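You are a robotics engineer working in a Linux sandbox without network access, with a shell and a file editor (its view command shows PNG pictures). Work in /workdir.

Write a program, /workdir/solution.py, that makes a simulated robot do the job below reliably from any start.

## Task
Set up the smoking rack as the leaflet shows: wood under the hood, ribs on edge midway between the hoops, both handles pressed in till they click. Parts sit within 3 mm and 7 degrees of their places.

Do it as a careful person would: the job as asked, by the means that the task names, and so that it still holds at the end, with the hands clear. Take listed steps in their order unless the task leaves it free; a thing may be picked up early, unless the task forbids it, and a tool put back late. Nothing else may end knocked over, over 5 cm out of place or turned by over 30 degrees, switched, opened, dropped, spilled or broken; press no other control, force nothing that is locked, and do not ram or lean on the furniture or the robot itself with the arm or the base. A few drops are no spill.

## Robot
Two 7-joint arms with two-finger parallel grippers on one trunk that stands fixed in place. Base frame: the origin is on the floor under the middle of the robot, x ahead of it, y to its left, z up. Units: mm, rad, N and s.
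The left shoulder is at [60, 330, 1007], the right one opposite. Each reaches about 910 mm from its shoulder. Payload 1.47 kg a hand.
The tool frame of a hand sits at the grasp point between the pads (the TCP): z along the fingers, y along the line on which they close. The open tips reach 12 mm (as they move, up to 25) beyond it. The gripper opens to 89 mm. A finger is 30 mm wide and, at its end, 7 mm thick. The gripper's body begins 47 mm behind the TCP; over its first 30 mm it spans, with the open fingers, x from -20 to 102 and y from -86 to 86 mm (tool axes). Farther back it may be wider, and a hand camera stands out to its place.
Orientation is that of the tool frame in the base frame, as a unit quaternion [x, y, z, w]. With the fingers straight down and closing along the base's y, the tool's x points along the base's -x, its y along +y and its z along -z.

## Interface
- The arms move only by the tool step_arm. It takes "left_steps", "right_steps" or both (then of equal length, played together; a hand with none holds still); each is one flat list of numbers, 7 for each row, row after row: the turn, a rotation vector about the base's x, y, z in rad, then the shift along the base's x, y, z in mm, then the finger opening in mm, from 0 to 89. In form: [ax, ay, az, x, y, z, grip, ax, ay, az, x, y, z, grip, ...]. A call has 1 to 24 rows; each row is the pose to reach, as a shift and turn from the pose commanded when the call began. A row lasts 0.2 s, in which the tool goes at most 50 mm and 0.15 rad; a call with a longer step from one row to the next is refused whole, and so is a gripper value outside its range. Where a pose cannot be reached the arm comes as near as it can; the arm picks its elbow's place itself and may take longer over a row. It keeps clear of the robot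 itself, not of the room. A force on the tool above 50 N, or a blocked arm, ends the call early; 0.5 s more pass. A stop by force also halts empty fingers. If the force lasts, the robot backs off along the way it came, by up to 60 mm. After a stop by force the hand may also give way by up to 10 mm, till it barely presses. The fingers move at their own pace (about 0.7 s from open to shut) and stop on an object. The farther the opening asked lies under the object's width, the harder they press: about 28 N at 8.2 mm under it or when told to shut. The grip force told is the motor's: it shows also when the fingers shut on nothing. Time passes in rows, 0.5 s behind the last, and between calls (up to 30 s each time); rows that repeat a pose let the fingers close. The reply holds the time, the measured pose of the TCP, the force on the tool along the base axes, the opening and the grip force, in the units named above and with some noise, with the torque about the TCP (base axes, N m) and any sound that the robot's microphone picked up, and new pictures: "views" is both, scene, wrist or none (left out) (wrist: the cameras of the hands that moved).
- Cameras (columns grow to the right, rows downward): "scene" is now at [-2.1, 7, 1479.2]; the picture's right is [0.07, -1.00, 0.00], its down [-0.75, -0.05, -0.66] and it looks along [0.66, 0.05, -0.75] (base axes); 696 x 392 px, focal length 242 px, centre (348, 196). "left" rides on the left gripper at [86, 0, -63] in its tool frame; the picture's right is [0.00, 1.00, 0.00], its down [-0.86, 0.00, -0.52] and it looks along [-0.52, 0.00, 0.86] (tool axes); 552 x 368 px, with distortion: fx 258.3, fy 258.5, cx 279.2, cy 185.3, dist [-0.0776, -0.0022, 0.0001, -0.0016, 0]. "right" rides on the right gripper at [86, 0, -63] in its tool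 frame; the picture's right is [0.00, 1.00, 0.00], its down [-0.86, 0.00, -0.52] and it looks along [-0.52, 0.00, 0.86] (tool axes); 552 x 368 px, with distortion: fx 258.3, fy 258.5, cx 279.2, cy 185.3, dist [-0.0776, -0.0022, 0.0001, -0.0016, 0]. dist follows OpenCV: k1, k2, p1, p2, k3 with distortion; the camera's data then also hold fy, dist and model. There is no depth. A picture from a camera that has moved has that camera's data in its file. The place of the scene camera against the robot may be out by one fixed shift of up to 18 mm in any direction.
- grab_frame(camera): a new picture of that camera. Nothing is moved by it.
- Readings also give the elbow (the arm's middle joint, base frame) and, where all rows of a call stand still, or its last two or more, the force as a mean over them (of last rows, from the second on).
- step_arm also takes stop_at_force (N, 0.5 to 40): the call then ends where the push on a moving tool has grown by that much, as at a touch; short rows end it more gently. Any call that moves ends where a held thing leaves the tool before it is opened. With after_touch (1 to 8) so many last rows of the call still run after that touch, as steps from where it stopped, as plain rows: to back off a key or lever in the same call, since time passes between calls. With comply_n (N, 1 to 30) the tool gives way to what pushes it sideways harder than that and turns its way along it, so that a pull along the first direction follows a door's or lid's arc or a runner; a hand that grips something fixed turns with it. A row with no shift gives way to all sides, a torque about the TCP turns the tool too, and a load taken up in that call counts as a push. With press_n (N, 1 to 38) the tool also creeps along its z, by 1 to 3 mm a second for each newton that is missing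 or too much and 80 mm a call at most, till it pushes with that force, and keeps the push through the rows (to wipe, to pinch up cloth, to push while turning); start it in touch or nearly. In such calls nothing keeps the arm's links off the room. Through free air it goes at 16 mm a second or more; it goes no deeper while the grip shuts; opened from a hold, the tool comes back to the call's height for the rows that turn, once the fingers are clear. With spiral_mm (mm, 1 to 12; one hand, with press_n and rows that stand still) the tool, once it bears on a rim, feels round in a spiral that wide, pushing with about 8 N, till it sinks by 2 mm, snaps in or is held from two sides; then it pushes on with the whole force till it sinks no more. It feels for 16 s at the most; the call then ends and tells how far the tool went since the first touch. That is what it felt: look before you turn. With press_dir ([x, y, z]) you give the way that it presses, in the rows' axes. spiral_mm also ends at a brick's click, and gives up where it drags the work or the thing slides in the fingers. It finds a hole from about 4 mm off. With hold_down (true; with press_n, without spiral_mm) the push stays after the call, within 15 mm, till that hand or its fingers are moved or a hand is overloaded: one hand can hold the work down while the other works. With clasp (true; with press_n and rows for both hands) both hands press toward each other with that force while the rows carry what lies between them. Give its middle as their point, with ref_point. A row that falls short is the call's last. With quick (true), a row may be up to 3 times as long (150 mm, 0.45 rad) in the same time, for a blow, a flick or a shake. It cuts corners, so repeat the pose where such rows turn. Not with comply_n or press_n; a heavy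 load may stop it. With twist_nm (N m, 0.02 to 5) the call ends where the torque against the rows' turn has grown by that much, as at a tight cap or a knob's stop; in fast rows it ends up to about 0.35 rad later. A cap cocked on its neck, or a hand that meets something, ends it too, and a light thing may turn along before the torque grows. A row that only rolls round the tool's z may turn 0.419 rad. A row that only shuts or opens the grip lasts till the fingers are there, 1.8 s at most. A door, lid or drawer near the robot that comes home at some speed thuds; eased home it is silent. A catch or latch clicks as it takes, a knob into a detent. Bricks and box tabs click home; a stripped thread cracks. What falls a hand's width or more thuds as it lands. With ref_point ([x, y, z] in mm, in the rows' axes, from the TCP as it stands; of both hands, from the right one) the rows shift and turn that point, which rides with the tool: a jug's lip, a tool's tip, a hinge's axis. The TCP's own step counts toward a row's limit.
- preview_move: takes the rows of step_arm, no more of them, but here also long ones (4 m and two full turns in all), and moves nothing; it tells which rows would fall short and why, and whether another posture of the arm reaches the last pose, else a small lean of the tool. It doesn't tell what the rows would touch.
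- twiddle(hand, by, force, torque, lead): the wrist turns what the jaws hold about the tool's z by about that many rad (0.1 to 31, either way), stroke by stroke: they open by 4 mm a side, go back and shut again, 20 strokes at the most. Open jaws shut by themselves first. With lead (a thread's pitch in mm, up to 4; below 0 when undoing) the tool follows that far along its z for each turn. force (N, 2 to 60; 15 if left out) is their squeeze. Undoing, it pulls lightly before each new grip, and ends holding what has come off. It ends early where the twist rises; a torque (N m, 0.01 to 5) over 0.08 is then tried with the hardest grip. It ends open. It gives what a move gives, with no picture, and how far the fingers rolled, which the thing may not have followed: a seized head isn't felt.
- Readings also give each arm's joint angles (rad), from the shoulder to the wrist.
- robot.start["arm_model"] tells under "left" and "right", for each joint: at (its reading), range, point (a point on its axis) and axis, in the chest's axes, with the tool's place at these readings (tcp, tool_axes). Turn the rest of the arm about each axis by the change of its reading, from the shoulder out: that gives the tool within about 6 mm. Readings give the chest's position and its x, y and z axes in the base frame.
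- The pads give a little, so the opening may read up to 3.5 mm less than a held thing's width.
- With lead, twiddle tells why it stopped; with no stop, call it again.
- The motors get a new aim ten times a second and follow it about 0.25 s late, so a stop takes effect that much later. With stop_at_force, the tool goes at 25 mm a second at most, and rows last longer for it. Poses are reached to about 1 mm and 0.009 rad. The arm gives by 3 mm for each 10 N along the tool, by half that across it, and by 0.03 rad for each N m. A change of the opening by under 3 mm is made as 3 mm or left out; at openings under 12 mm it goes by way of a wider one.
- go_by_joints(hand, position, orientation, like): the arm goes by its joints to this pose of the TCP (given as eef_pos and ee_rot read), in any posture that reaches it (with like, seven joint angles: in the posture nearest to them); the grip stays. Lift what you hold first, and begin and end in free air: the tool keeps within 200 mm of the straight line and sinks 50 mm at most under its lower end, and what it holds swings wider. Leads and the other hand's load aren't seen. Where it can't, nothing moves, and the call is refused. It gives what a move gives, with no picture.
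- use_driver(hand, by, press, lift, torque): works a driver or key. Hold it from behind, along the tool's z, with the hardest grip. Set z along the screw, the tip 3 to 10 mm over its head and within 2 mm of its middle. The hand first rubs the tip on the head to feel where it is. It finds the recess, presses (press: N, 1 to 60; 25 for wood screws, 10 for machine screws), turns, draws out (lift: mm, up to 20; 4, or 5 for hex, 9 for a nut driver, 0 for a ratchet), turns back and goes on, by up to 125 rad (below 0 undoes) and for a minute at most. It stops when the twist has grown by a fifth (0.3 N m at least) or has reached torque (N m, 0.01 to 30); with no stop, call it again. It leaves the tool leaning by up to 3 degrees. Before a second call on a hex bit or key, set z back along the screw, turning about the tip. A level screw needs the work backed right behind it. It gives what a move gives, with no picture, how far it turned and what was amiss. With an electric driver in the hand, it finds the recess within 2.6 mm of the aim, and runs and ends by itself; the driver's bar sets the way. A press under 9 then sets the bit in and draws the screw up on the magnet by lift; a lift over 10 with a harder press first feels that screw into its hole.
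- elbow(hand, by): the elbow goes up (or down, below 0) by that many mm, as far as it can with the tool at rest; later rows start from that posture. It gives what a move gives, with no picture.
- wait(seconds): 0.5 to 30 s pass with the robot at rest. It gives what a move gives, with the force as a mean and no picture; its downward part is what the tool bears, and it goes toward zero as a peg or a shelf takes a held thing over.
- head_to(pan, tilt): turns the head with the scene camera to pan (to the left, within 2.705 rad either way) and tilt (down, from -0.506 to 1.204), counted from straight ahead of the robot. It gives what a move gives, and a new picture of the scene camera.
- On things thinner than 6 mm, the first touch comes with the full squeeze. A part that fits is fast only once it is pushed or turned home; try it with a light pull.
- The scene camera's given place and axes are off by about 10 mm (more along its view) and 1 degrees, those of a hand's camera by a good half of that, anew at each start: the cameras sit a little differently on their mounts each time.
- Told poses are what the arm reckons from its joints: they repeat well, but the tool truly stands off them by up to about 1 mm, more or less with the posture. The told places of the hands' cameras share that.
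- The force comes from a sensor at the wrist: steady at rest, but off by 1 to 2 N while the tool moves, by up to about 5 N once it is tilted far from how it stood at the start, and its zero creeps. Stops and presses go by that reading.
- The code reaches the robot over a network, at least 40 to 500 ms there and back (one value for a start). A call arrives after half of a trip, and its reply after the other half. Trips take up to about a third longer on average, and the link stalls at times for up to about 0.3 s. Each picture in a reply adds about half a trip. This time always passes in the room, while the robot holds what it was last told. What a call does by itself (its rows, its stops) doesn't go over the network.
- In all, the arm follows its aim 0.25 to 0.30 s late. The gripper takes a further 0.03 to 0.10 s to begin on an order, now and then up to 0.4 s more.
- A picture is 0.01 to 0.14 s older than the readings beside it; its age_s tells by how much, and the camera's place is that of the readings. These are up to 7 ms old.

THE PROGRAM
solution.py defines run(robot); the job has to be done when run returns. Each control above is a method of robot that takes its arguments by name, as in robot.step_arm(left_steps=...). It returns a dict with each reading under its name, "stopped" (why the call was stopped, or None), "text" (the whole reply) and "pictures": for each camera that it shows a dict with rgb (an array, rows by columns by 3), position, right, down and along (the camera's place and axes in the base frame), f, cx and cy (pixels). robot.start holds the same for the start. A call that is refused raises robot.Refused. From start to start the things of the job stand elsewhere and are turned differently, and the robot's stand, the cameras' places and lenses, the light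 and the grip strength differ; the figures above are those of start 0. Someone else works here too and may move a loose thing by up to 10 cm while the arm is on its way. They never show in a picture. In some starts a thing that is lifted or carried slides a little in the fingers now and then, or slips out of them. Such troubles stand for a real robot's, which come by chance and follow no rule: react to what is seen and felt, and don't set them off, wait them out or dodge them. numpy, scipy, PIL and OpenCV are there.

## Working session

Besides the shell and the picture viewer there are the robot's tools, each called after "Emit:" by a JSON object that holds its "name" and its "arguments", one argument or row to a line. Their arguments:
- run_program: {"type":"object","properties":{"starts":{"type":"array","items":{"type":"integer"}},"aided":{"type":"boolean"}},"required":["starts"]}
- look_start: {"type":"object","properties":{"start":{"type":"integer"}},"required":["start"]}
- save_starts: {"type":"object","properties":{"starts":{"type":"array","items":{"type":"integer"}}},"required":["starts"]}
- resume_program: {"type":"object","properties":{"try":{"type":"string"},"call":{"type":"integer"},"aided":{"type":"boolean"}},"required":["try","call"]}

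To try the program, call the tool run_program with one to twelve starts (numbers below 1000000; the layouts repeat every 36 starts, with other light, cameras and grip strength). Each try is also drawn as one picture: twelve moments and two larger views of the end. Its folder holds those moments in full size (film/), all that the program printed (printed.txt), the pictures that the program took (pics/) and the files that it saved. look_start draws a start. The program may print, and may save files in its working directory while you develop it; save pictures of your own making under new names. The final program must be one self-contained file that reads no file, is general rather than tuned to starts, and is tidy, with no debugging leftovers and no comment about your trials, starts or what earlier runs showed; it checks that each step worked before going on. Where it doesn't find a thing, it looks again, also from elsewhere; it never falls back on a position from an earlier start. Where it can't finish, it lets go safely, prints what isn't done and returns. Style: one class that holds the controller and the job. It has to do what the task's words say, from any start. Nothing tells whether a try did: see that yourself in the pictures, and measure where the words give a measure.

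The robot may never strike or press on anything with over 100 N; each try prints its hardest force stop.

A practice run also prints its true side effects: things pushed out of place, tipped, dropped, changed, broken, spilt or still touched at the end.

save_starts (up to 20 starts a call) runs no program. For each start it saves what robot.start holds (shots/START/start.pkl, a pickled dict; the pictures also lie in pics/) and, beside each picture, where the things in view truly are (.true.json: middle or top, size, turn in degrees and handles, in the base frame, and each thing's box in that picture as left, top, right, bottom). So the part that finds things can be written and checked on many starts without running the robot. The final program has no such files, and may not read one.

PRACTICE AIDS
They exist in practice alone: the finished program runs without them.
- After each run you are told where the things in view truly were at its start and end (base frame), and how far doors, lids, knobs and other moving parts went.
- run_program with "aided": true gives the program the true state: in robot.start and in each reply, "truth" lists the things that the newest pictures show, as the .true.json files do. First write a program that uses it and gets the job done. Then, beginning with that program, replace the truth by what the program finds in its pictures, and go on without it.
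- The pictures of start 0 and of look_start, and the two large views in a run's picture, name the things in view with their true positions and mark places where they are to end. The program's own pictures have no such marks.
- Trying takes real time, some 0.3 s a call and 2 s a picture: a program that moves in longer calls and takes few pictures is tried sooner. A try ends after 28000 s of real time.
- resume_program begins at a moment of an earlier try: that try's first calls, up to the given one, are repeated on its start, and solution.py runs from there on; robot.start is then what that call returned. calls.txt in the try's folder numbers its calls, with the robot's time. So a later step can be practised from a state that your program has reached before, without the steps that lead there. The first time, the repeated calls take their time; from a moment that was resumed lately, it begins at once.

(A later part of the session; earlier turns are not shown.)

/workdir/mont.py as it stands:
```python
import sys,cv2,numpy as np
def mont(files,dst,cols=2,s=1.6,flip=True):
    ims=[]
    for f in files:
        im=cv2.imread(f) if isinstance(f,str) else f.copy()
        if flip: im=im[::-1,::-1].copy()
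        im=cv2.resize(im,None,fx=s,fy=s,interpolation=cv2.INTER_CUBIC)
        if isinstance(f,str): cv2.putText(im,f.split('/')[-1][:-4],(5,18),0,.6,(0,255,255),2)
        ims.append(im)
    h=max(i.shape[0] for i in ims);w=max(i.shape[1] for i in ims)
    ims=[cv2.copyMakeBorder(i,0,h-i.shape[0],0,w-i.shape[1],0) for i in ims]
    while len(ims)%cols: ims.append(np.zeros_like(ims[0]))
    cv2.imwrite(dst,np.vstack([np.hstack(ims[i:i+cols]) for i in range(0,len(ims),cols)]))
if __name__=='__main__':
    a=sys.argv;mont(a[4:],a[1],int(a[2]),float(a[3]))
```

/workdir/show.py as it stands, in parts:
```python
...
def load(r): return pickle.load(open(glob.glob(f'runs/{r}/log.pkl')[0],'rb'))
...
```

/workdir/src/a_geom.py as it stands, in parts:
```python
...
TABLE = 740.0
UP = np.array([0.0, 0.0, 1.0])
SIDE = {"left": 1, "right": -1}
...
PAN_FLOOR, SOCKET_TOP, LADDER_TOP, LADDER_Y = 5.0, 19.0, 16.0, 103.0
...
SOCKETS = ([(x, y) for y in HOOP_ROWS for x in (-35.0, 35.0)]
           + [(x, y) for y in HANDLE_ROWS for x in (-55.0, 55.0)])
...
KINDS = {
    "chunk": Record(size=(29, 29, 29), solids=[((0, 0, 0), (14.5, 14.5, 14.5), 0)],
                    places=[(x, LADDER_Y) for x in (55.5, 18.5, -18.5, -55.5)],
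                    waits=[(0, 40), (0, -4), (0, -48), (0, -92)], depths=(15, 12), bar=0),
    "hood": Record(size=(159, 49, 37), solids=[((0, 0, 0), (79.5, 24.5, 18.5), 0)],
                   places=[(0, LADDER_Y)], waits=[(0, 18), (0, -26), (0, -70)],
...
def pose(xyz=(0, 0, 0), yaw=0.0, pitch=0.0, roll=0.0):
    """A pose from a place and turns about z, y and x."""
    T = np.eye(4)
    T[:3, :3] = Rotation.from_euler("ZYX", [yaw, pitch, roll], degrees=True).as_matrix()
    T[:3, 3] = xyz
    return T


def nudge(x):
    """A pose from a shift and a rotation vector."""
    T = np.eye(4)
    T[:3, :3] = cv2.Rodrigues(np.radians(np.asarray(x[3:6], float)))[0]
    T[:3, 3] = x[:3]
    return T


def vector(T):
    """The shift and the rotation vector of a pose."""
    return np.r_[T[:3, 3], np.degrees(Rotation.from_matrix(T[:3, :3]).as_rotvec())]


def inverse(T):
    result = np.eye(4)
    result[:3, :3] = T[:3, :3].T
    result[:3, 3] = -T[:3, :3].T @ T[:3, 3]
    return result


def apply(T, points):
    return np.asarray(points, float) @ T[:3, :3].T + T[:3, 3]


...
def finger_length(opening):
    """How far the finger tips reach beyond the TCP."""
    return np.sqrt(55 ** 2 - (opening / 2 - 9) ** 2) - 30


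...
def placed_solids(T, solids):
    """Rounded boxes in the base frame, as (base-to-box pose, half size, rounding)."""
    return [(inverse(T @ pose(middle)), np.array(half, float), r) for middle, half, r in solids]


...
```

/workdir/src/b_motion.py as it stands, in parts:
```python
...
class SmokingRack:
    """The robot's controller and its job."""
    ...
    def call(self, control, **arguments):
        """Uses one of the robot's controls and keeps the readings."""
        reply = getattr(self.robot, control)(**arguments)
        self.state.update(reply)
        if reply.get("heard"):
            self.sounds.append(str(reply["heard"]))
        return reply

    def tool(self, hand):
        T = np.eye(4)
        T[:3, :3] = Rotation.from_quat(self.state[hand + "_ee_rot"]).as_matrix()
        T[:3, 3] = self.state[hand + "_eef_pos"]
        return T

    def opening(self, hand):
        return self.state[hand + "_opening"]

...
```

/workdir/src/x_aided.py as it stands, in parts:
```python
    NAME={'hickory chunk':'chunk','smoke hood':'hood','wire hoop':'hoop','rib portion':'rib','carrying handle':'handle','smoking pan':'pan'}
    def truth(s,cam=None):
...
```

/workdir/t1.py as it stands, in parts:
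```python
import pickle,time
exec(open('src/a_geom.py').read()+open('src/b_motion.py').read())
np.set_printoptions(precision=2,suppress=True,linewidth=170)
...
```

View /workdir/v/a.png

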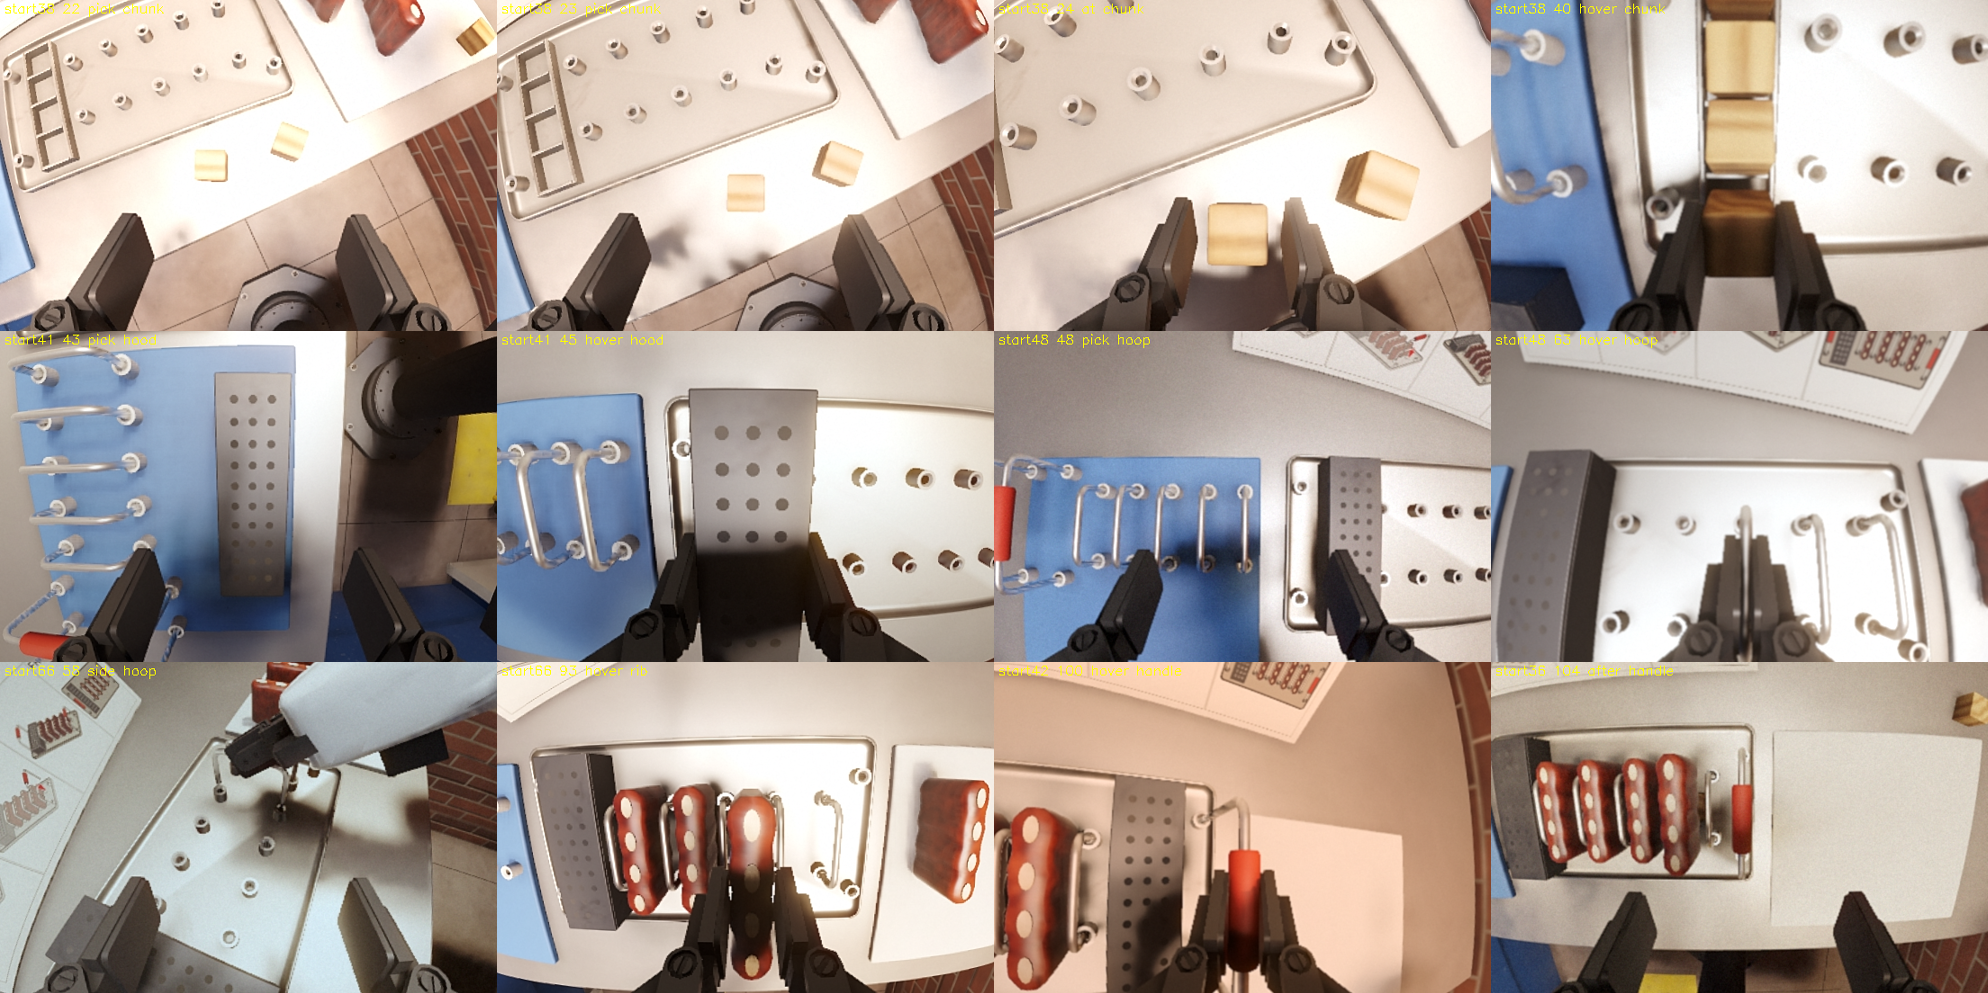

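```bash
cd /workdir && cat > src/a_vision.py <<'E'

def unit(vectors):
    return vectors / (np.linalg.norm(vectors, axis=-1, keepdims=True) + 1e-9)


def line(start, end, step=4.0):
    """Points along a line, each followed by the line's direction."""
    way = np.subtract(end, start, dtype=float)
    count = max(1, round(np.linalg.norm(way) / step))
    shares = (np.arange(count)[:, None] + 0.5) / count
    return np.c_[start + way * shares, np.tile(unit(way), (count, 1))]


def ring(middle, radius, count, first=0.0, span=2 * np.pi, squash=1.0):
    """Points round a level circle or ellipse, each followed by its direction there."""
    angles = first + span * (np.arange(count) + 0.5) / count
    cos, sin, zero = np.cos(angles), np.sin(angles), np.zeros(count)
    return np.c_[middle + radius * np.c_[cos, squash * sin, zero],
                 unit(np.c_[-sin, squash * cos, zero])]


def edges(curves, eye, cue=0, radius=0.0):
    """Rows of point, normal and cue for curves seen from eye, or for both flanks of round bars.

    The normal stands across the curve and the line of sight. The cue is 1 where the thing's
    own colour ends along the normal, -1 where it begins, and 0 for any kind of edge.
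    """
    curve = np.vstack(curves)
    normals = unit(np.cross(curve[:, 3:], eye - curve[:, :3]))
    return np.vstack([np.c_[curve[:, :3] + radius * n, n, np.full(len(n), cue)]
                      for n in ([normals, -normals] if radius else [normals])])


def box_edges(size, bevel, eye, cue, step=4.0):
    """The outline and the creases of a box with rounded edges."""
    core, rows = np.array(size) / 2 - bevel, []
    for axis, s, t in itertools.product(range(3), (-1, 1), (-1, 1)):
        along, a, b = np.roll(np.eye(3), -axis, axis=0) * [[1], [s], [t]]
        middle = (a + b) * core
        facing = unit(eye - middle) @ np.c_[a, b]
        if facing.max() > 0:
            row = edges([line(middle - along * core, middle + along * core, step)], eye)
            if facing.min() > 0.12:
                row[:, :3] += (a + b) * bevel * 0.7
            else:
                row[:, 3:6] *= np.sign(row[0, 3:6] @ (a + b))
                row[:, :3] += row[:, 3:6] * bevel
                row[:, 6] = cue
            rows.append(row)
    return np.vstack(rows)


def socket_edges(spots, eye, foot, top, radius, bore=None):
    """The rims, flanks and feet of upright sockets."""
    curves = []
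    for x, y in spots:
        curves += [ring((x, y, top), r, n) for r, n in ((radius, 18), (bore, 8)) if r]
        toward = np.arctan2(eye[1] - y, eye[0] - x)
        if np.hypot(eye[0] - x, eye[1] - y) > 0.25 * eye[2]:
            curves.append(ring((x, y, foot), radius, 6, toward - 1.2, 2.4))
            for angle in (toward - 1.5, toward + 1.5):
                spot = (x + radius * np.cos(angle), y + radius * np.sin(angle))
                curves.append(line((*spot, foot), (*spot, top - 4), 5))
    return edges(curves, eye)


def pan_edges(eye):
    curves = []
    for s in (-1, 1):
        curves += [line((s * 87.4, -140, 13), (s * 87.4, 140, 13), 7),
                   line((-70, s * 157.2, 13), (70, s * 157.2, 13), 7)]
        for wall in (-1.4, 1.4):
            y = LADDER_Y + s * 18.5 + wall
            curves.append(line((-72, y, LADDER_TOP), (72, y, LADDER_TOP), 6))
    for x, wall in itertools.product(np.arange(-74, 75, 37), (-1.4, 1.4)):
        curves.append(line((x + wall, LADDER_Y - 14, LADDER_TOP),
                           (x + wall, LADDER_Y + 14, LADDER_TOP), 5))
    return np.vstack([edges(curves, eye),
                      socket_edges(SOCKETS, eye, PAN_FLOOR, SOCKET_TOP, 7.4, 4.75)])


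def pixels(view, points):
    """Where points in the camera's frame lie in its picture."""
    depth = np.maximum(points[..., 2], 1e-3)
    x, y = points[..., 0] / depth, points[..., 1] / depth
    k1, k2, p1, p2, k3 = view.dist
    r = np.minimum(x * x + y * y, 3.3)
    gain = 1 + r * (k1 + r * (k2 + r * k3))
    bent = np.stack([x * gain + 2 * p1 * x * y + p2 * (r + 2 * x * x),
                     y * gain + p1 * (r + 2 * y * y) + 2 * p2 * x * y], -1)
    return (bent * view.focal + view.centre).astype(np.float32)


def sample(image, where):
    return cv2.remap(image, where, None, cv2.INTER_LINEAR)


def in_picture(view, where, border=4):
    return ((where > border) & (where < np.array(view.lab.shape[1::-1]) - 1 - border)).all(-1)


def hidden(points, eye, solids):
    """Which points lie behind or inside one of the boxes, seen from eye."""
    result = np.zeros(len(points), bool)
    for to_box, half, r in solids:
        origin = apply(to_box, eye)
        way = apply(to_box, points) - origin + 1e-9
        a, b = (-half - r - origin) / way, (half + r - origin) / way
        enter, leave = np.minimum(a, b).max(1), np.maximum(a, b).min(1)
        result |= (enter < leave) & (enter < 0.995) & (leave > 0)
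    return result


def hand_solids(tool, opening):
    """The fingers, as boxes that hide things from the hand's own camera."""
    y, tip = opening / 2, finger_length(opening)
    boxes = [((0, y + 4, tip - 21), (15.5, 4, 22)), ((0, y + 11, tip - 28), (10, 3.5, 21)),
             ((0, y + 25, tip - 58), (14, 22, 20)), ((0, y + 45, tip - 75), (14, 25, 18))]
    return placed_solids(tool, [(np.multiply(middle, (1, s, 1)), half, 0)
                                for middle, half in boxes for s in (-1, 1)])


def direction_field(image, faint):
    """Edge directions as double angles, of length one where an edge is well above faint."""
    gx, gy = (np.atleast_3d(cv2.Scharr(image, -1, *order)) / 32 for order in ((1, 0), (0, 1)))
    xx, yy, xy = (gx * gx).sum(2), (gy * gy).sum(2), (gx * gy).sum(2)
    return np.dstack([xx - yy, 2 * xy]) / (xx + yy + faint ** 2)[..., None]


def double_angle(normals):
    x, y = unit(normals).T
    return np.c_[x * x - y * y, 2 * x * y]


def find_edges(view, colour, where, normals, cues, reach):
    """For each expected edge: how far along its normal the nearest real one is, and how clear."""
    steps = np.arange(-reach - 1, reach + 1.01, 0.5, dtype=np.float32)
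    normals = normals.astype(np.float32)
    probes = where[:, None] + normals[:, None] * steps[:, None]
    aside = (normals[:, ::-1] * np.float32([-1, 1]))[:, None]

    def slope(image):
        profile = sum(sample(image, probes + k * aside) for k in (-1, 0, 1)) / 3
        return profile[:, 2:] - profile[:, :-2]

    strength = np.linalg.norm(slope(view.lab), axis=2) / view.grain
    if cues.any():
        fall = np.maximum(0, -cues[:, None] * slope(colour)) / 0.04
        strength = np.where(cues[:, None] == 0, strength, fall)
    before, here, after = strength[:, :-2], strength[:, 1:-1], strength[:, 2:]
    merit = ((here >= after) & (here > before)) * np.minimum(here, 4 + 0.2 * here)
    merit = merit * np.exp(-0.5 * (steps[2:-2] / (0.6 * reach)) ** 2)
    best = (np.arange(len(where)), merit.argmax(1))
    a, b, c = before[best], here[best], after[best]
    offset = steps[2:-2][best[1]] + np.clip(0.25 * (a - c) / np.minimum(a - 2 * b + c, -1e-6), -0.25, 0.25)
    return offset, np.clip((b - 0.7) / 2.3, 0, 1) * (merit[best] > 0)

E
cat > src/d_see.py <<'E'
    # ---- Seeing: fitting the things' edges to the hand cameras' pictures ----

    def snap(self, hand):
        """A picture from a hand that stands still."""
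        picture = self.call("grab_frame", camera=hand)["pictures"][hand]
        return self.develop(picture, hand, self.tool(hand), self.opening(hand))

    def develop(self, picture, hand, tool, opening):
        camera = pose(picture["position"])
        axes = np.c_[picture["right"], picture["down"], picture["along"]]
        camera[:3, :3] = Rotation.from_matrix(axes).as_matrix()
        rgb = cv2.GaussianBlur(np.asarray(picture["rgb"], np.float32) / 255, (0, 0), 0.7)
        lab = cv2.cvtColor(rgb, cv2.COLOR_RGB2Lab)
        grain = np.median(np.linalg.norm(np.diff(lab, axis=1), axis=2))
        return Record(hand=hand, tool=tool, told=camera, rgb=rgb, lab=lab, grain=1 + 0.6 * grain,
                      fingers=hand_solids(tool, opening), colours={},
                      focal=np.array([picture["f"], picture.get("fy", picture["f"])]),
                      centre=np.array([picture["cx"], picture["cy"]]),
                      dist=picture.get("dist", np.zeros(5)))

    def camera(self, view):
        return view.told @ self.mount[view.hand]

    def blockers(self, without):
        """The parts that may hide something."""
        return [solid for part in self.parts if part is not without and part.pose is not None
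                for solid in placed_solids(part.pose, KINDS[part.kind].solids)]

    def visible(self, view, kind, T, blockers):
        """The edges of a thing at a pose that are in plain view, and their share of all."""
        camera = self.camera(view)
        to_camera = inverse(camera) @ T
        rows = EDGES[kind](inverse(to_camera)[:3, 3])
        total = len(rows)
        rows = rows[in_picture(view, pixels(view, apply(to_camera, rows[:, :3])))]
        rows = rows[~hidden(apply(T, rows[:, :3]), camera[:3, 3], view.fingers + blockers)]
        return rows, len(rows) / total

    def fit(self, kind, T, views, spread, blockers=(), reaches=(4, 3, 2, 1.5), prior=None):
        """Moves a thing till its edges lie on those of the pictures.

        spread tells how far it may shift and turn from prior, in its own axes. The result has
        the pose, its information matrix, the share of edges found and how much was in view.
        """
        prior, stiffness = T if prior is None else prior, np.diag(1 / np.square(spread, dtype=float))
        for reach in reaches:
            slopes, offsets, clarity, seen = [np.zeros((0, 6))], [[]], [[]], 0.0
            for view in views:
                rows, share = self.visible(view, kind, T, list(blockers))
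                if len(rows):
                    to_camera = inverse(self.camera(view)) @ T
                    points = apply(to_camera, rows[:, :3])
                    normals = (rows[:, 3:6] @ to_camera[:3, :3].T)[:, :2]
                    offset, clear = find_edges(view, self.colour(view, kind), pixels(view, points),
                                               unit(normals), rows[:, 6], reach)
                    gain = view.focal[0] / points[:, 2] / np.linalg.norm(normals, axis=1)
                    lever = np.radians(np.cross(rows[:, :3], rows[:, 3:6]))
                    slopes.append(np.c_[rows[:, 3:6], lever] * gain[:, None])
                    offsets.append(offset)
                    clarity.append(clear)
                    seen += share
            J, offset, clear = np.vstack(slopes), np.concatenate(offsets), np.concatenate(clarity)
            step, off_prior = np.zeros(6), vector(inverse(prior) @ T)
            for scale in (reach, reach / 2, reach / 2):
                weight = clear / (1 + ((J @ step - offset) / scale) ** 2) ** 2
                information = J.T @ (J * weight[:, None]) + stiffness
                step = np.linalg.solve(information, J.T @ (weight * offset) - stiffness @ off_prior)
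            T = T @ nudge(step)
        hits = clear * np.exp(-0.5 * ((J @ step - offset) / 0.7) ** 2)
        return Record(pose=T, information=information, seen=seen,
                      score=hits.sum() / (len(hits) + 5))

    def slide(self, kind, T, views, shifts, blockers=(), blur=0.8):
        """How well a thing's edges agree with the pictures at each shift in its own axes."""
        total = np.zeros(len(shifts))
        for view in views:
            rows = self.visible(view, kind, T, list(blockers))[0]
            rows = rows[::1 + len(rows) // 250]
            if len(rows):
                to_camera = inverse(self.camera(view)) @ T
                field = cv2.GaussianBlur(direction_field(view.lab, 1.5 * view.grain), (0, 0), blur)
                where = pixels(view, apply(to_camera, rows[:, :3] + shifts[:, None]))
                wanted = double_angle((rows[:, 3:6] @ to_camera[:3, :3].T)[:, :2])
                total += (sample(field, where) * wanted).sum((1, 2))
        return total

    def lock(self, kind, T, views, spread, span, yaws=(0,), blockers=()):
        """Fits a thing that may lie up to span from T along each of its axes."""
        shifts = np.array(list(itertools.product(
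            *(np.linspace(-s, s, 2 * round(s / step) + 1) for s, step in zip(span, (1.5, 1.5, 3))))))
        scores = [self.slide(kind, T @ pose(yaw=yaw), views, shifts, blockers) for yaw in yaws]
        turn, shift = np.unravel_index(np.argmax(scores), np.shape(scores))
        return self.fit(kind, T @ pose(yaw=yaws[turn]) @ pose(shifts[shift]), views, spread,
                        blockers, (3, 2, 2, 1.5), prior=T)

    def overhead(self, view, image, height, scale=1.25):
        """A picture laid out on a level plane: the map, its valid part and its corner's place."""
        camera = self.camera(view)
        corner = camera[:2, 3] - min(420, 1.25 * (camera[2, 3] - height))
        along = np.arange(0, 2 * (camera[0, 3] - corner[0]), scale)
        points = np.dstack([*np.meshgrid(corner[0] + along, corner[1] + along),
                            np.full((len(along),) * 2, height)])
        where = pixels(view, apply(inverse(camera), points))
        coarse = hidden(points[::4, ::4].reshape(-1, 3), camera[:3, 3], view.fingers)
        behind = cv2.resize(coarse.reshape(points[::4, ::4].shape[:2]).astype(np.uint8),
                            where.shape[:2])
        valid = in_picture(view, where) & (cv2.dilate(behind, np.ones((7, 7))) == 0)
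        return sample(image, where), valid, corner

    def scan(self, kind, view, height, lying, level, yaws, count=3, scale=1.25):
        """The likeliest poses of a thing anywhere in a picture.

        lying is its pose but for place and yaw, and its edges at that level above its origin
        are sought on the plane at that height.
        """
        image, valid, corner = self.overhead(view, view.lab, height, scale)
        field = direction_field(image, 1.5 * view.grain) * valid[..., None]
        field = cv2.GaussianBlur(field, (0, 0), 0.9)
        rows = EDGES[kind](apply(inverse(lying), 2000 * UP))
        points, normals = apply(lying, rows[:, :3]), rows[:, 3:6] @ lying[:3, :3].T
        keep = np.abs(points[:, 2] - level) < 7
        half = int(np.linalg.norm(points[:, :2], axis=1).max() / scale) + 2
        best, best_yaw = np.full(valid.shape, -np.inf), np.zeros(valid.shape)
        for yaw in yaws:
            turn = pose(yaw=yaw)
            cells = np.round(apply(turn, points[keep])[:, :2] / scale).astype(int) + half
            kernel = np.zeros((2 * half + 1, 2 * half + 1, 2), np.float32)
            np.add.at(kernel, (cells[:, 1], cells[:, 0]), double_angle(apply(turn, normals[keep])[:, :2]))
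            score = sum(cv2.filter2D(field[..., i], -1, kernel[..., i], borderType=cv2.BORDER_CONSTANT)
                        for i in (0, 1))
            best_yaw[score > best] = yaw
            best = np.maximum(best, score)
        peaks = np.argwhere(best == cv2.dilate(best, np.ones((13, 13))))
        peaks = sorted(peaks, key=lambda peak: -best[tuple(peak)])[:count]
        return [pose((*(corner + scale * peak[::-1]), height - level), best_yaw[tuple(peak)]) @ lying
                for peak in peaks]

    def calibrate(self, hand, sightings, pan):
        """Works out where a camera sits on its hand from its sightings of the pan; gives the pan.

        A sighting is the camera's told pose, the pan in the camera's frame and its information.
        """
        arm_error = np.diag(np.square([0.25, 0.25, 0.25, 0.06, 0.06, 0.06]))
        weights = [np.linalg.cholesky(np.linalg.inv(2 * np.linalg.inv(information) + arm_error)).T
                   for _, _, information in sightings]

        def errors(x):
            T = pan @ nudge(x[6:])
            misses = [weight @ vector(inverse(told @ nudge(x[:6]) @ seen) @ T)
                      for (told, seen, _), weight in zip(sightings, weights)]
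            return np.r_[np.concatenate(misses), x[:6] / (6, 6, 9, 0.7, 0.7, 0.7),
                         (T[2, 3] - TABLE) / 1.5, T[2, :2] / 0.003]

        x = least_squares(errors, np.r_[vector(self.mount[hand]), np.zeros(6)], loss="soft_l1",
                          f_scale=2).x
        self.mount[hand] = nudge(x[:6])
        return pan @ nudge(x[6:])

E
cat > src/a_edges.py <<'E'

EDGES = {"pan": pan_edges}
E
cat > src/e_find.py <<'E'
    def colour(self, view, kind): return None
E
cat > dv.py <<'E'
import pickle,glob,time,sys
from mont import mont
exec(''.join(open('src/'+f+'.py').read() for f in ('a_geom','a_vision','a_edges','b_motion','c_plan','d_see','e_find')))
np.set_printoptions(precision=2,suppress=True,linewidth=170)
NAME={'hickory chunk':'chunk','smoke hood':'hood','wire hoop':'hoop','rib portion':'rib','carrying handle':'handle','smoking pan':'pan','hoop board':'board'}
def views(run,tags=None):
    S=SmokingRack(Record(start={}));V=[]
    for i,p in enumerate(pickle.load(open(glob.glob(f'runs/*{run}/log.pkl')[-1],'rb'))):
        if tags and not p['tag'].startswith(tags): continue
        T=pose(p['tcp']);T[:3,:3]=Rotation.from_quat(p['quat']).as_matrix()
        v=S.develop(p,p['hand'],T,p['open']);v.tag=p['tag'];v.i=i;v.p=p
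        v.truth=[Record(kind=NAME[t['name']],pose=pose(t['centre'],t['yaw']+90),tilt=t['tilt'],place=None) for t in p['truth'] or [] if t['name'] in NAME]
        for t in v.truth:
            if t.kind=='pan': t.pose[2,3]=740
        V.append(v)
    try: S.mount=pickle.load(open(f'mounts/{run}.pkl','rb'))
    except FileNotFoundError: pass
    return S,V
def draw(S,v,items,s=2,box=None,blockers=(),text=None):
    im=cv2.resize(np.ascontiguousarray(v.p['rgb'][...,::-1]),None,fx=s,fy=s,interpolation=cv2.INTER_CUBIC);U=[]
    for kind,T in items:
        rows,_=S.visible(v,kind,T,list(blockers));uv=pixels(v,apply(inverse(S.camera(v))@T,rows[:,:3]));U.append(uv)
        for q,c in zip((uv+.5)*s-.5,rows[:,6]): cv2.circle(im,(int(q[0]*16),int(q[1]*16)),12,(0,255,0) if c else (255,0,255),-1,cv2.LINE_AA,4)
    if isinstance(box,int):
        c=pixels(v,apply(inverse(S.camera(v)),items[0][1][:3,3]));x,y=np.clip(c-box/2,0,[552-box,368-box]);box=(x,y,x+box,y+box)
    if box is not None: im=im[int(box[1]*s):int(box[3]*s),int(box[0]*s):int(box[2]*s)].copy()
    if text: cv2.putText(im,text,(3,13),0,.45,(0,255,255),1)
    return im
E
mkdir -p mounts; cat > t2.py <<'E'
from dv import *
for run in sys.argv[1:]:
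    S,V=views(run,('survey','cal'));truth=[t for t in V[0].truth if t.kind=='pan'][0].pose
    for h in SIDE:
        S.mount[h]=np.eye(4)
        W=[v for v in V if v.hand==h];t0=time.time()
        v=W[4];C=[]
        for dz in(-8,0,8):
            for T in S.scan('pan',v,758+dz,pose(),18,[y+f for y in np.arange(-24,25,1.5) for f in(0,180)],2): C.append(S.fit('pan',T,[v],(9,9,9,1,1,3)))
        C.sort(key=lambda f:-f.score*f.seen);f=C[0];t1=time.time()
        sight=[(v.told,inverse(S.camera(v))@f.pose,f.information)];pan=S.calibrate(h,sight,f.pose);sc=[f.score]
        for v in W[5:]:
            f=S.lock('pan',pan,[v],(9,9,9,1,1,3),(9,9,6));sc.append(f.score)
            sight.append((v.told,inverse(S.camera(v))@f.pose,f.information));pan=S.calibrate(h,sight,pan)
        res=np.array([vector(inverse(t@S.mount[h]@s)@pan) for t,s,_ in sight])
        print(run,h,np.array([c.score*c.seen for c in C]),'sc',np.array(sc),'\n   mount',vector(S.mount[h]),'pan',vector(inverse(truth)@pan),'rms',res.std(0),'%.1f %.1f'%(t1-t0,time.time()-t1))
    pickle.dump(S.mount,open(f'mounts/{run}.pkl','wb'))
E
python3 t2.py start36 start38 start41 start42 start48 start66
```

```text
start36 left [0.59 0.56 0.54 0.37 0.37 0.3 ] sc [0.6  0.63 0.62 0.65 0.63 0.65 0.68] 
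   mount [-0.36 -4.66 -0.1   0.26 -0.25 -0.06] pan [ 0.62 -0.27  0.55 -0.01  0.09  0.1 ] rms [0.06 0.11 0.14 0.04 0.05 0.01] 6.3 0.5
start36 right [0.62 0.61 0.37 0.3  0.3  0.27] sc [0.62 0.65 0.62 0.68 0.66 0.7  0.66] 
   mount [ 1.17 -0.37 -6.98 -0.03 -0.14 -0.41] pan [-0.12 -0.07  0.03 -0.12  0.    0.18] rms [0.05 0.19 0.27 0.07 0.07 0.03] 6.7 0.5
start38 left [0.59 0.5  0.48 0.38 0.38 0.31] sc [0.59 0.65 0.64 0.67 0.66 0.68 0.67] 
   mount [ 4.04  2.37  3.41 -0.03 -0.26 -0.18] pan [ 0.04 -0.39 -0.11 -0.07  0.05 -0.3 ] rms [0.17 0.18 0.13 0.04 0.08 0.02] 6.4 0.5
start38 right [0.45 0.41 0.3  0.3  0.27 0.23] sc [0.45 0.38 0.41 0.57 0.6  0.62 0.6 ] 
   mount [ 1.    2.08 19.06  0.1   0.27 -0.27] pan [-0.79 -0.61  0.49 -0.32 -0.04 -0.11] rms [0.56 0.13 4.68 0.09 0.76 0.11] 6.3 0.5
start41 left [0.57 0.57 0.49 0.3  0.27 0.23] sc [0.58 0.69 0.69 0.72 0.68 0.66 0.73] 
   mount [-1.58  0.8   0.65  0.02  0.26  0.18] pan [ 0.45  0.31 -0.23 -0.    0.06  0.09] rms [0.16 0.15 0.17 0.04 0.09 0.02] 5.9 0.4
start41 right [0.48 0.48 0.42 0.34 0.27 0.2 ] sc [0.5  0.63 0.67 0.63 0.65 0.66 0.61] 
   mount [-3.18  1.87 10.39  0.21  0.6  -0.45] pan [ 0.4  -0.17 -0.02 -0.02  0.07  0.01] rms [0.1  0.15 0.37 0.05 0.09 0.07] 6.2 0.5
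start42 left [0.57 0.48 0.33 0.28 0.28 0.27] sc [0.57 0.64 0.66 0.68 0.67 0.67 0.67] 
   mount [-0.58 -4.03 -2.44  0.1   0.48 -0.61] pan [-0.78  0.4   0.81  0.1  -0.02  0.33] rms [0.21 0.11 0.22 0.08 0.1  0.02] 5.8 0.5
start42 right [0.55 0.55 0.51 0.3  0.3  0.29] sc [0.55 0.61 0.67 0.68 0.6  0.59 0.61] 
   mount [ 1.79 -3.38  2.32 -0.38  0.02 -0.33] pan [-0.09  0.76 -0.3   0.08 -0.08  0.32] rms [0.13 0.21 0.26 0.04 0.13 0.03] 5.7 0.4
start48 left [0.47 0.46 0.42 0.3  0.28 0.27] sc [0.47 0.38 0.4  0.39 0.54 0.53 0.48] 
   mount [-3.33 -4.05 10.34 -0.96  0.88 -2.8 ] pan [ 4.46  0.36 -2.08  0.34  0.77  2.36] rms [0.46 0.73 2.85 0.45 0.23 0.16] 6.1 0.5
start48 right [0.5  0.34 0.34 0.27 0.24 0.22] sc [0.51 0.64 0.64 0.63 0.64 0.71 0.62] 
   mount [  1.3   -4.2  -13.03  -0.21  -0.02  -0.03] pan [ 0.1   0.21  0.42 -0.05  0.08  0.41] rms [0.07 0.28 0.14 0.15 0.08 0.05] 6.1 0.4
start66 left [0.56 0.56 0.51 0.37 0.26 0.26] sc [0.56 0.66 0.66 0.7  0.65 0.62 0.67] 
   mount [ 1.19  1.6   0.44  0.13  0.05 -0.3 ] pan [ 0.46  0.36  0.59 -0.08  0.12 -0.35] rms [0.13 0.13 0.12 0.03 0.04 0.03] 5.7 0.4
start66 right [0.57 0.53 0.51 0.38 0.37 0.26] sc [0.57 0.7  0.67 0.69 0.69 0.7  0.66] 
   mount [-1.1  -2.88  3.77 -0.18 -0.3   0.08] pan [ 0.09  0.22  0.14 -0.07  0.06 -0.28] rms [0.16 0.16 0.1  0.05 0.11 0.07] 5.9 0.4
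```

```bash
cd /workdir && python3 - <<'E'
s=open('src/d_see.py').read()
a=s.index('    def lock(self');b=s.index('    def overhead(self')
s=s[:a]+'''    def lock(self, kind, T, views, spread, span, yaws=(0,), blockers=(), tries=4):
        """Fits a thing that may lie up to span from T along each of its axes."""
        flat = np.array([(x, y, 0) for x in np.linspace(-span[0], span[0], 2 * round(span[0] / 1.5) + 1)
                         for y in np.linspace(-span[1], span[1], 2 * round(span[1] / 1.5) + 1)])
        starts = []
        for yaw, z in itertools.product(yaws, np.linspace(-span[2], span[2], 2 * round(span[2] / 3) + 1)):
            level = T @ pose(z * UP, yaw)
            scores = self.slide(kind, level, views, flat, blockers)
            starts.append((scores.max(), level @ pose(flat[scores.argmax()])))
        starts.sort(key=lambda start: -start[0])
        fits = [self.fit(kind, start, views, spread, blockers, (3, 2, 2, 1.5, 1.5), prior=T)
                for _, start in starts[:tries]]
        return max(fits, key=lambda fit: fit.score)

'''+s[b:]
s=s.replace('''                field = cv2.GaussianBlur(direction_field(view.lab, 1.5 * view.grain), (0, 0), blur)
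''','').replace("(sample(field, where)","(sample(view.field, where)").replace("blockers=(), blur=0.8)","blockers=())")
s=s.replace('''        grain = np.median(np.linalg.norm(np.diff(lab, axis=1), axis=2))
        return Record(hand=hand, tool=tool, told=camera, rgb=rgb, lab=lab, grain=1 + 0.6 * grain,
''','''        grain = 1 + 0.6 * np.median(np.linalg.norm(np.diff(lab, axis=1), axis=2))
        return Record(hand=hand, tool=tool, told=camera, rgb=rgb, lab=lab, grain=grain,
                      field=cv2.GaussianBlur(direction_field(lab, 1.5 * grain), (0, 0), 0.8),
''')
s=s.replace('''    def calibrate(self, hand, sightings, pan):
        """Works out''','''    def calibrate(self, hand, views, pan):
        """Works out where a camera sits on its hand from its views of the pan; gives the pan."""
        for span in ((13, 13, 18), (5, 5, 6)):
            sightings = []
            for view in views:
                fit = self.lock("pan", pan, [view], (9, 9, 15, 1, 1, 3), span, (-1.5, 0, 1.5),
                                self.blockers(None))
                sightings.append(Record(told=view.told, seen=inverse(self.camera(view)) @ fit.pose,
                                        information=fit.information, score=fit.score))
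            best = max(sighting.score for sighting in sightings)
            pan = self.solve_mount(hand, [s for s in sightings if s.score > 0.75 * best], pan)
        return pan

    def solve_mount(self, hand, sightings, pan):
        """Works out''')
s=s.replace('''        """Works out where a camera sits on its hand from its sightings of the pan; gives the pan.

        A sighting is the camera's told pose, the pan in the camera's frame and its information.
        """''','''        """Sets the camera's mount so that all sightings give one pan, and returns that pan."""''')
s=s.replace("2 * np.linalg.inv(information) + arm_error)).T\n                   for _, _, information in sightings]","2 * np.linalg.inv(s.information) + arm_error)).T\n                   for s in sightings]")
s=s.replace("""inverse(told @ nudge(x[:6]) @ seen) @ T)
                      for (told, seen, _), weight in zip""","""inverse(s.told @ nudge(x[:6]) @ s.seen) @ T)
                      for s, weight in zip""").replace('''loss="soft_l1",
                          f_scale=2).x''','''loss="soft_l1").x''')
open('src/d_see.py','w').write(s)
E
cat > t2.py <<'E'
from dv import *
for run in sys.argv[1:]:
    S,V=views(run,('survey','cal'));truth=[t for t in V[0].truth if t.kind=='pan'][0].pose
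    for h in SIDE:
        S.mount[h]=np.eye(4)
        W=[v for v in V if v.hand==h];t0=time.time()
        v=W[4];C=[]
        for T in S.scan('pan',v,758,pose(),18,[y+f for y in np.arange(-24,25,2) for f in(0,180)],3,1.6): C.append(S.lock('pan',T,[v],(9,9,15,1,1,3),(9,9,18),(-1,1)))
        C.sort(key=lambda f:-f.score*f.seen);f=C[0];t1=time.time()
        pan=S.calibrate(h,W[4:],f.pose)
        F=[S.fit('pan',pan,[v],(9,9,9,1,1,3)) for v in W[4:]]
        res=np.array([vector(inverse(f.pose)@pan) for f in F])
        print(run,h,np.array([c.score*c.seen for c in C]),'sc',np.array([f.score for f in F]),'\n   mount',vector(S.mount[h]),'pan',vector(inverse(truth)@pan),'rms',res.std(0)[:3],'%.1f %.1f'%(t1-t0,time.time()-t1))
    pickle.dump(S.mount,open(f'mounts/{run}.pkl','wb'))
E
python3 t2.py start36 start38 start41 start42 start48 start66
```

```text
start36 left [0.59 0.37 0.3 ] sc [0.59 0.63 0.63 0.65 0.63 0.66 0.68] 
   mount [-0.36 -4.68 -0.13  0.25 -0.25 -0.06] pan [ 0.62 -0.26  0.57 -0.01  0.1   0.1 ] rms [0.06 0.11 0.14] 2.4 4.4
start36 right [0.62 0.38 0.3 ] sc [0.62 0.65 0.62 0.68 0.66 0.7  0.66] 
   mount [ 1.18 -0.36 -7.   -0.02 -0.14 -0.41] pan [-0.11 -0.06  0.03 -0.11 -0.01  0.18] rms [0.05 0.19 0.28] 1.8 4.8
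start38 left [0.59 0.38 0.32] sc [0.59 0.65 0.65 0.67 0.67 0.69 0.67] 
   mount [ 4.08  2.36  3.39 -0.03 -0.27 -0.18] pan [ 0.05 -0.4  -0.1  -0.06  0.05 -0.3 ] rms [0.17 0.19 0.12] 1.6 5.0
start38 right [0.48 0.31 0.29] sc [0.49 0.59 0.61 0.57 0.6  0.62 0.6 ] 
   mount [ 0.8   1.76 19.92  0.04 -0.   -0.12] pan [-0.44  0.39  0.42 -0.07  0.07 -0.25] rms [0.17 0.18 0.15] 1.7 4.9
start41 left [0.57 0.3  0.25] sc [0.58 0.69 0.69 0.72 0.68 0.66 0.73] 
   mount [-1.57  0.87  0.66  0.04  0.25  0.18] pan [ 0.42  0.31 -0.22 -0.01  0.05  0.08] rms [0.17 0.15 0.17] 1.8 4.8
start41 right [0.48 0.33 0.22] sc [0.49 0.63 0.67 0.63 0.64 0.65 0.6 ] 
   mount [-3.    1.92 10.48  0.22  0.53 -0.44] pan [ 0.42 -0.17 -0.01  0.02  0.07 -0.03] rms [0.11 0.15 0.34] 1.8 4.2
start42 left [0.57 0.34 0.32] sc [0.57 0.64 0.66 0.68 0.67 0.67 0.67] 
   mount [-0.55 -4.   -2.43  0.11  0.47 -0.58] pan [-0.75  0.41  0.79  0.09 -0.01  0.31] rms [0.22 0.12 0.22] 1.7 4.8
start42 right [0.55 0.31 0.3 ] sc [0.55 0.61 0.67 0.68 0.59 0.59 0.61] 
   mount [ 1.8  -3.4   2.32 -0.38  0.03 -0.36] pan [-0.07  0.75 -0.29  0.09 -0.08  0.35] rms [0.13 0.22 0.28] 1.7 4.4
start48 left [0.46 0.3  0.25] sc [0.46 0.53 0.51 0.57 0.53 0.53 0.56] 
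   mount [-1.7  -0.79 10.23 -0.01  0.11 -0.9 ] pan [ 2.04 -0.28 -0.1  -0.06 -0.01  0.4 ] rms [0.14 0.49 0.43] 1.8 4.5
start48 right [0.52 0.29 0.23] sc [0.53 0.64 0.64 0.63 0.64 0.71 0.62] 
   mount [  1.44  -4.16 -12.99  -0.2   -0.06  -0.04] pan [ 0.08  0.16  0.41 -0.    0.08  0.41] rms [0.09 0.26 0.14] 1.7 4.3
start66 left [0.57 0.37 0.3 ] sc [0.56 0.66 0.66 0.7  0.65 0.62 0.67] 
   mount [ 1.19  1.56  0.45  0.12  0.05 -0.3 ] pan [ 0.46  0.36  0.58 -0.07  0.13 -0.35] rms [0.13 0.14 0.13] 2.5 4.7
start66 right [0.59 0.38 0.31] sc [0.59 0.7  0.67 0.69 0.69 0.7  0.66] 
   mount [-1.09 -2.91  3.78 -0.19 -0.31  0.13] pan [ 0.14  0.21  0.12 -0.07  0.07 -0.35] rms [0.16 0.17 0.09] 1.7 4.4
```

```bash
cd /workdir && cat > t3.py <<'E'
from dv import *
S,V=views('start48',('survey','cal'));W=[v for v in V if v.hand=='left'][4:]
truth=[t for t in V[0].truth if t.kind=='pan'][0].pose
ims=[]
for v in W:
    f=S.lock('pan',truth,[v],(9,9,15,1,1,3),(6,6,6),(-1,0,1),tries=8);print(v.i,v.grain,f.score,vector(inverse(truth)@f.pose))
    ims.append(draw(S,v,[('pan',f.pose)],2.2,(60,20,500,300)))
mont([ims[1],ims[3]],'v/a.png',2,1,False)
E
python3 t3.py
```

```text
4 1.2313352 0.4660865382421915 [ 2.   -0.06  0.63 -0.02  0.23  0.34]
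5 1.2243345 0.5269446187302907 [ 1.99 -0.94 -0.03 -0.06  0.03  0.38]
6 1.2332271 0.5137722417739836 [ 2.08 -0.24 -0.69 -0.12  0.2   0.35]
7 1.225809 0.5663530993160723 [2.05 0.69 0.41 0.05 0.01 0.5 ]
8 1.219738 0.5361436044478505 [ 2.26 -0.03 -0.3  -0.02 -0.11  0.5 ]
9 1.2431494 0.5355022691045882 [ 2.1  -0.27 -0.46 -0.09 -0.25  0.46]
10 1.2241741 0.5559936696620211 [ 1.76 -0.61  0.14 -0.13  0.02  0.36]
```

View /workdir/v/a.png

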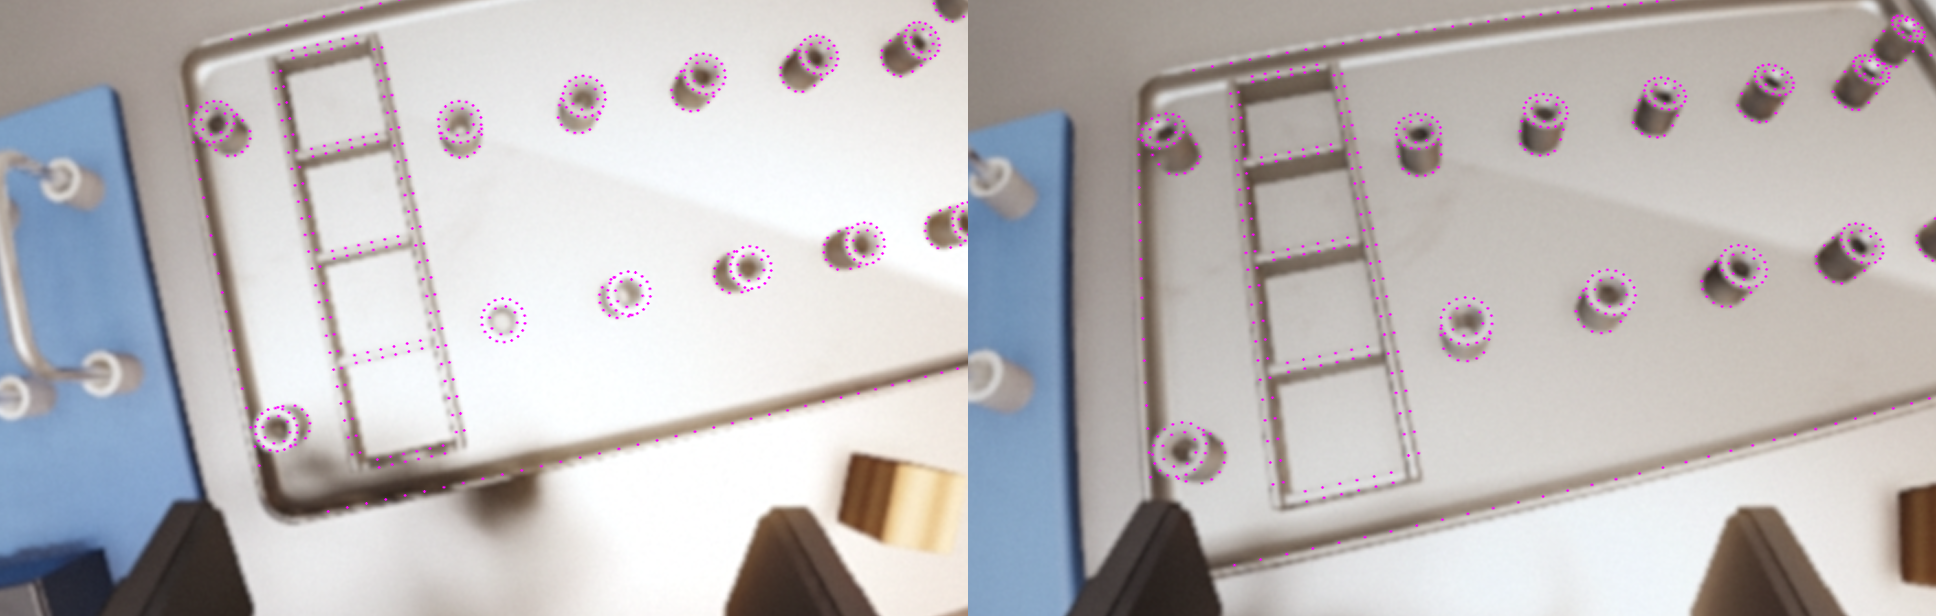

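```bash
cd /workdir && cat >> dv.py <<'E'
def rect(S,v,T,hx,hy,s):
    X,Y=np.meshgrid(np.arange(-hx,hx,1/s),np.arange(hy,-hy,-1/s))
    im=cv2.remap(np.ascontiguousarray(v.p['rgb'][...,::-1]),pixels(v,apply(inverse(S.camera(v))@T,np.dstack([X,Y,0*X]))),None,cv2.INTER_CUBIC)
    for x in range(-(hx//10)*10,hx,10):
        for y in range(-(hy//10)*10,hy,10): cv2.circle(im,(int((x+hx)*s),int((hy-y)*s)),2 if x==y==0 else 1,(0,255,0),-1)
    return im
def target(v,kind):
    g=v.p['grasp'];e=(v.tool@inverse(g))[:3,3]
    if v.tag.startswith(('pick','after')): e=e-(0,0,80)
    return min((t for t in v.truth if t.kind==kind),key=lambda t:np.linalg.norm(t.pose[:3,3]-e),default=None)
E
cat > t4.py <<'E'
from dv import *
S,V=views('start66');ims=[]
g=lambda tag,i:[v for v in V if v.tag==tag][i]
for tag,i,k,T in (('pick rib',1,'rib',pose((0,0,29))),('pick rib',3,'rib',pose((0,0,29))),('pick hood',1,'hood',pose((0,0,18.5))),('pick handle',1,'handle',pose((0,0,36)))):
    v=g(tag,i);ims.append(rect(S,v,target(v,k).pose@T,85,30,5))
v=g('pick hoop',0);t=[t for t in v.truth if t.kind=='rib'][0]
v=g('hover rib',0);t=max((t for t in v.truth if t.kind=='rib' and t.pose[2,3]<790),key=lambda t:t.pose[1,3]);ims.append(rect(S,v,t.pose@pose((0,12,0),roll=90),85,35,5))
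v=g('pick hoop',1);t=[t for t in v.truth if t.kind=='handle'][0];ims.append(rect(S,v,t.pose@pose((0,0,0),roll=90),85,50,5))
t=[t for t in v.truth if t.kind=='hoop'][-1];ims.append(rect(S,v,t.pose@pose((0,0,0),roll=90),85,35,5))
t=[t for t in v.truth if t.kind=='hoop'][-3];ims.append(rect(S,v,t.pose@pose((0,0,-11),yaw=90),85,50,5))
mont(ims,'v/a.png',2,1,False)
E
python3 t4.py
```

```text
(no output)
```

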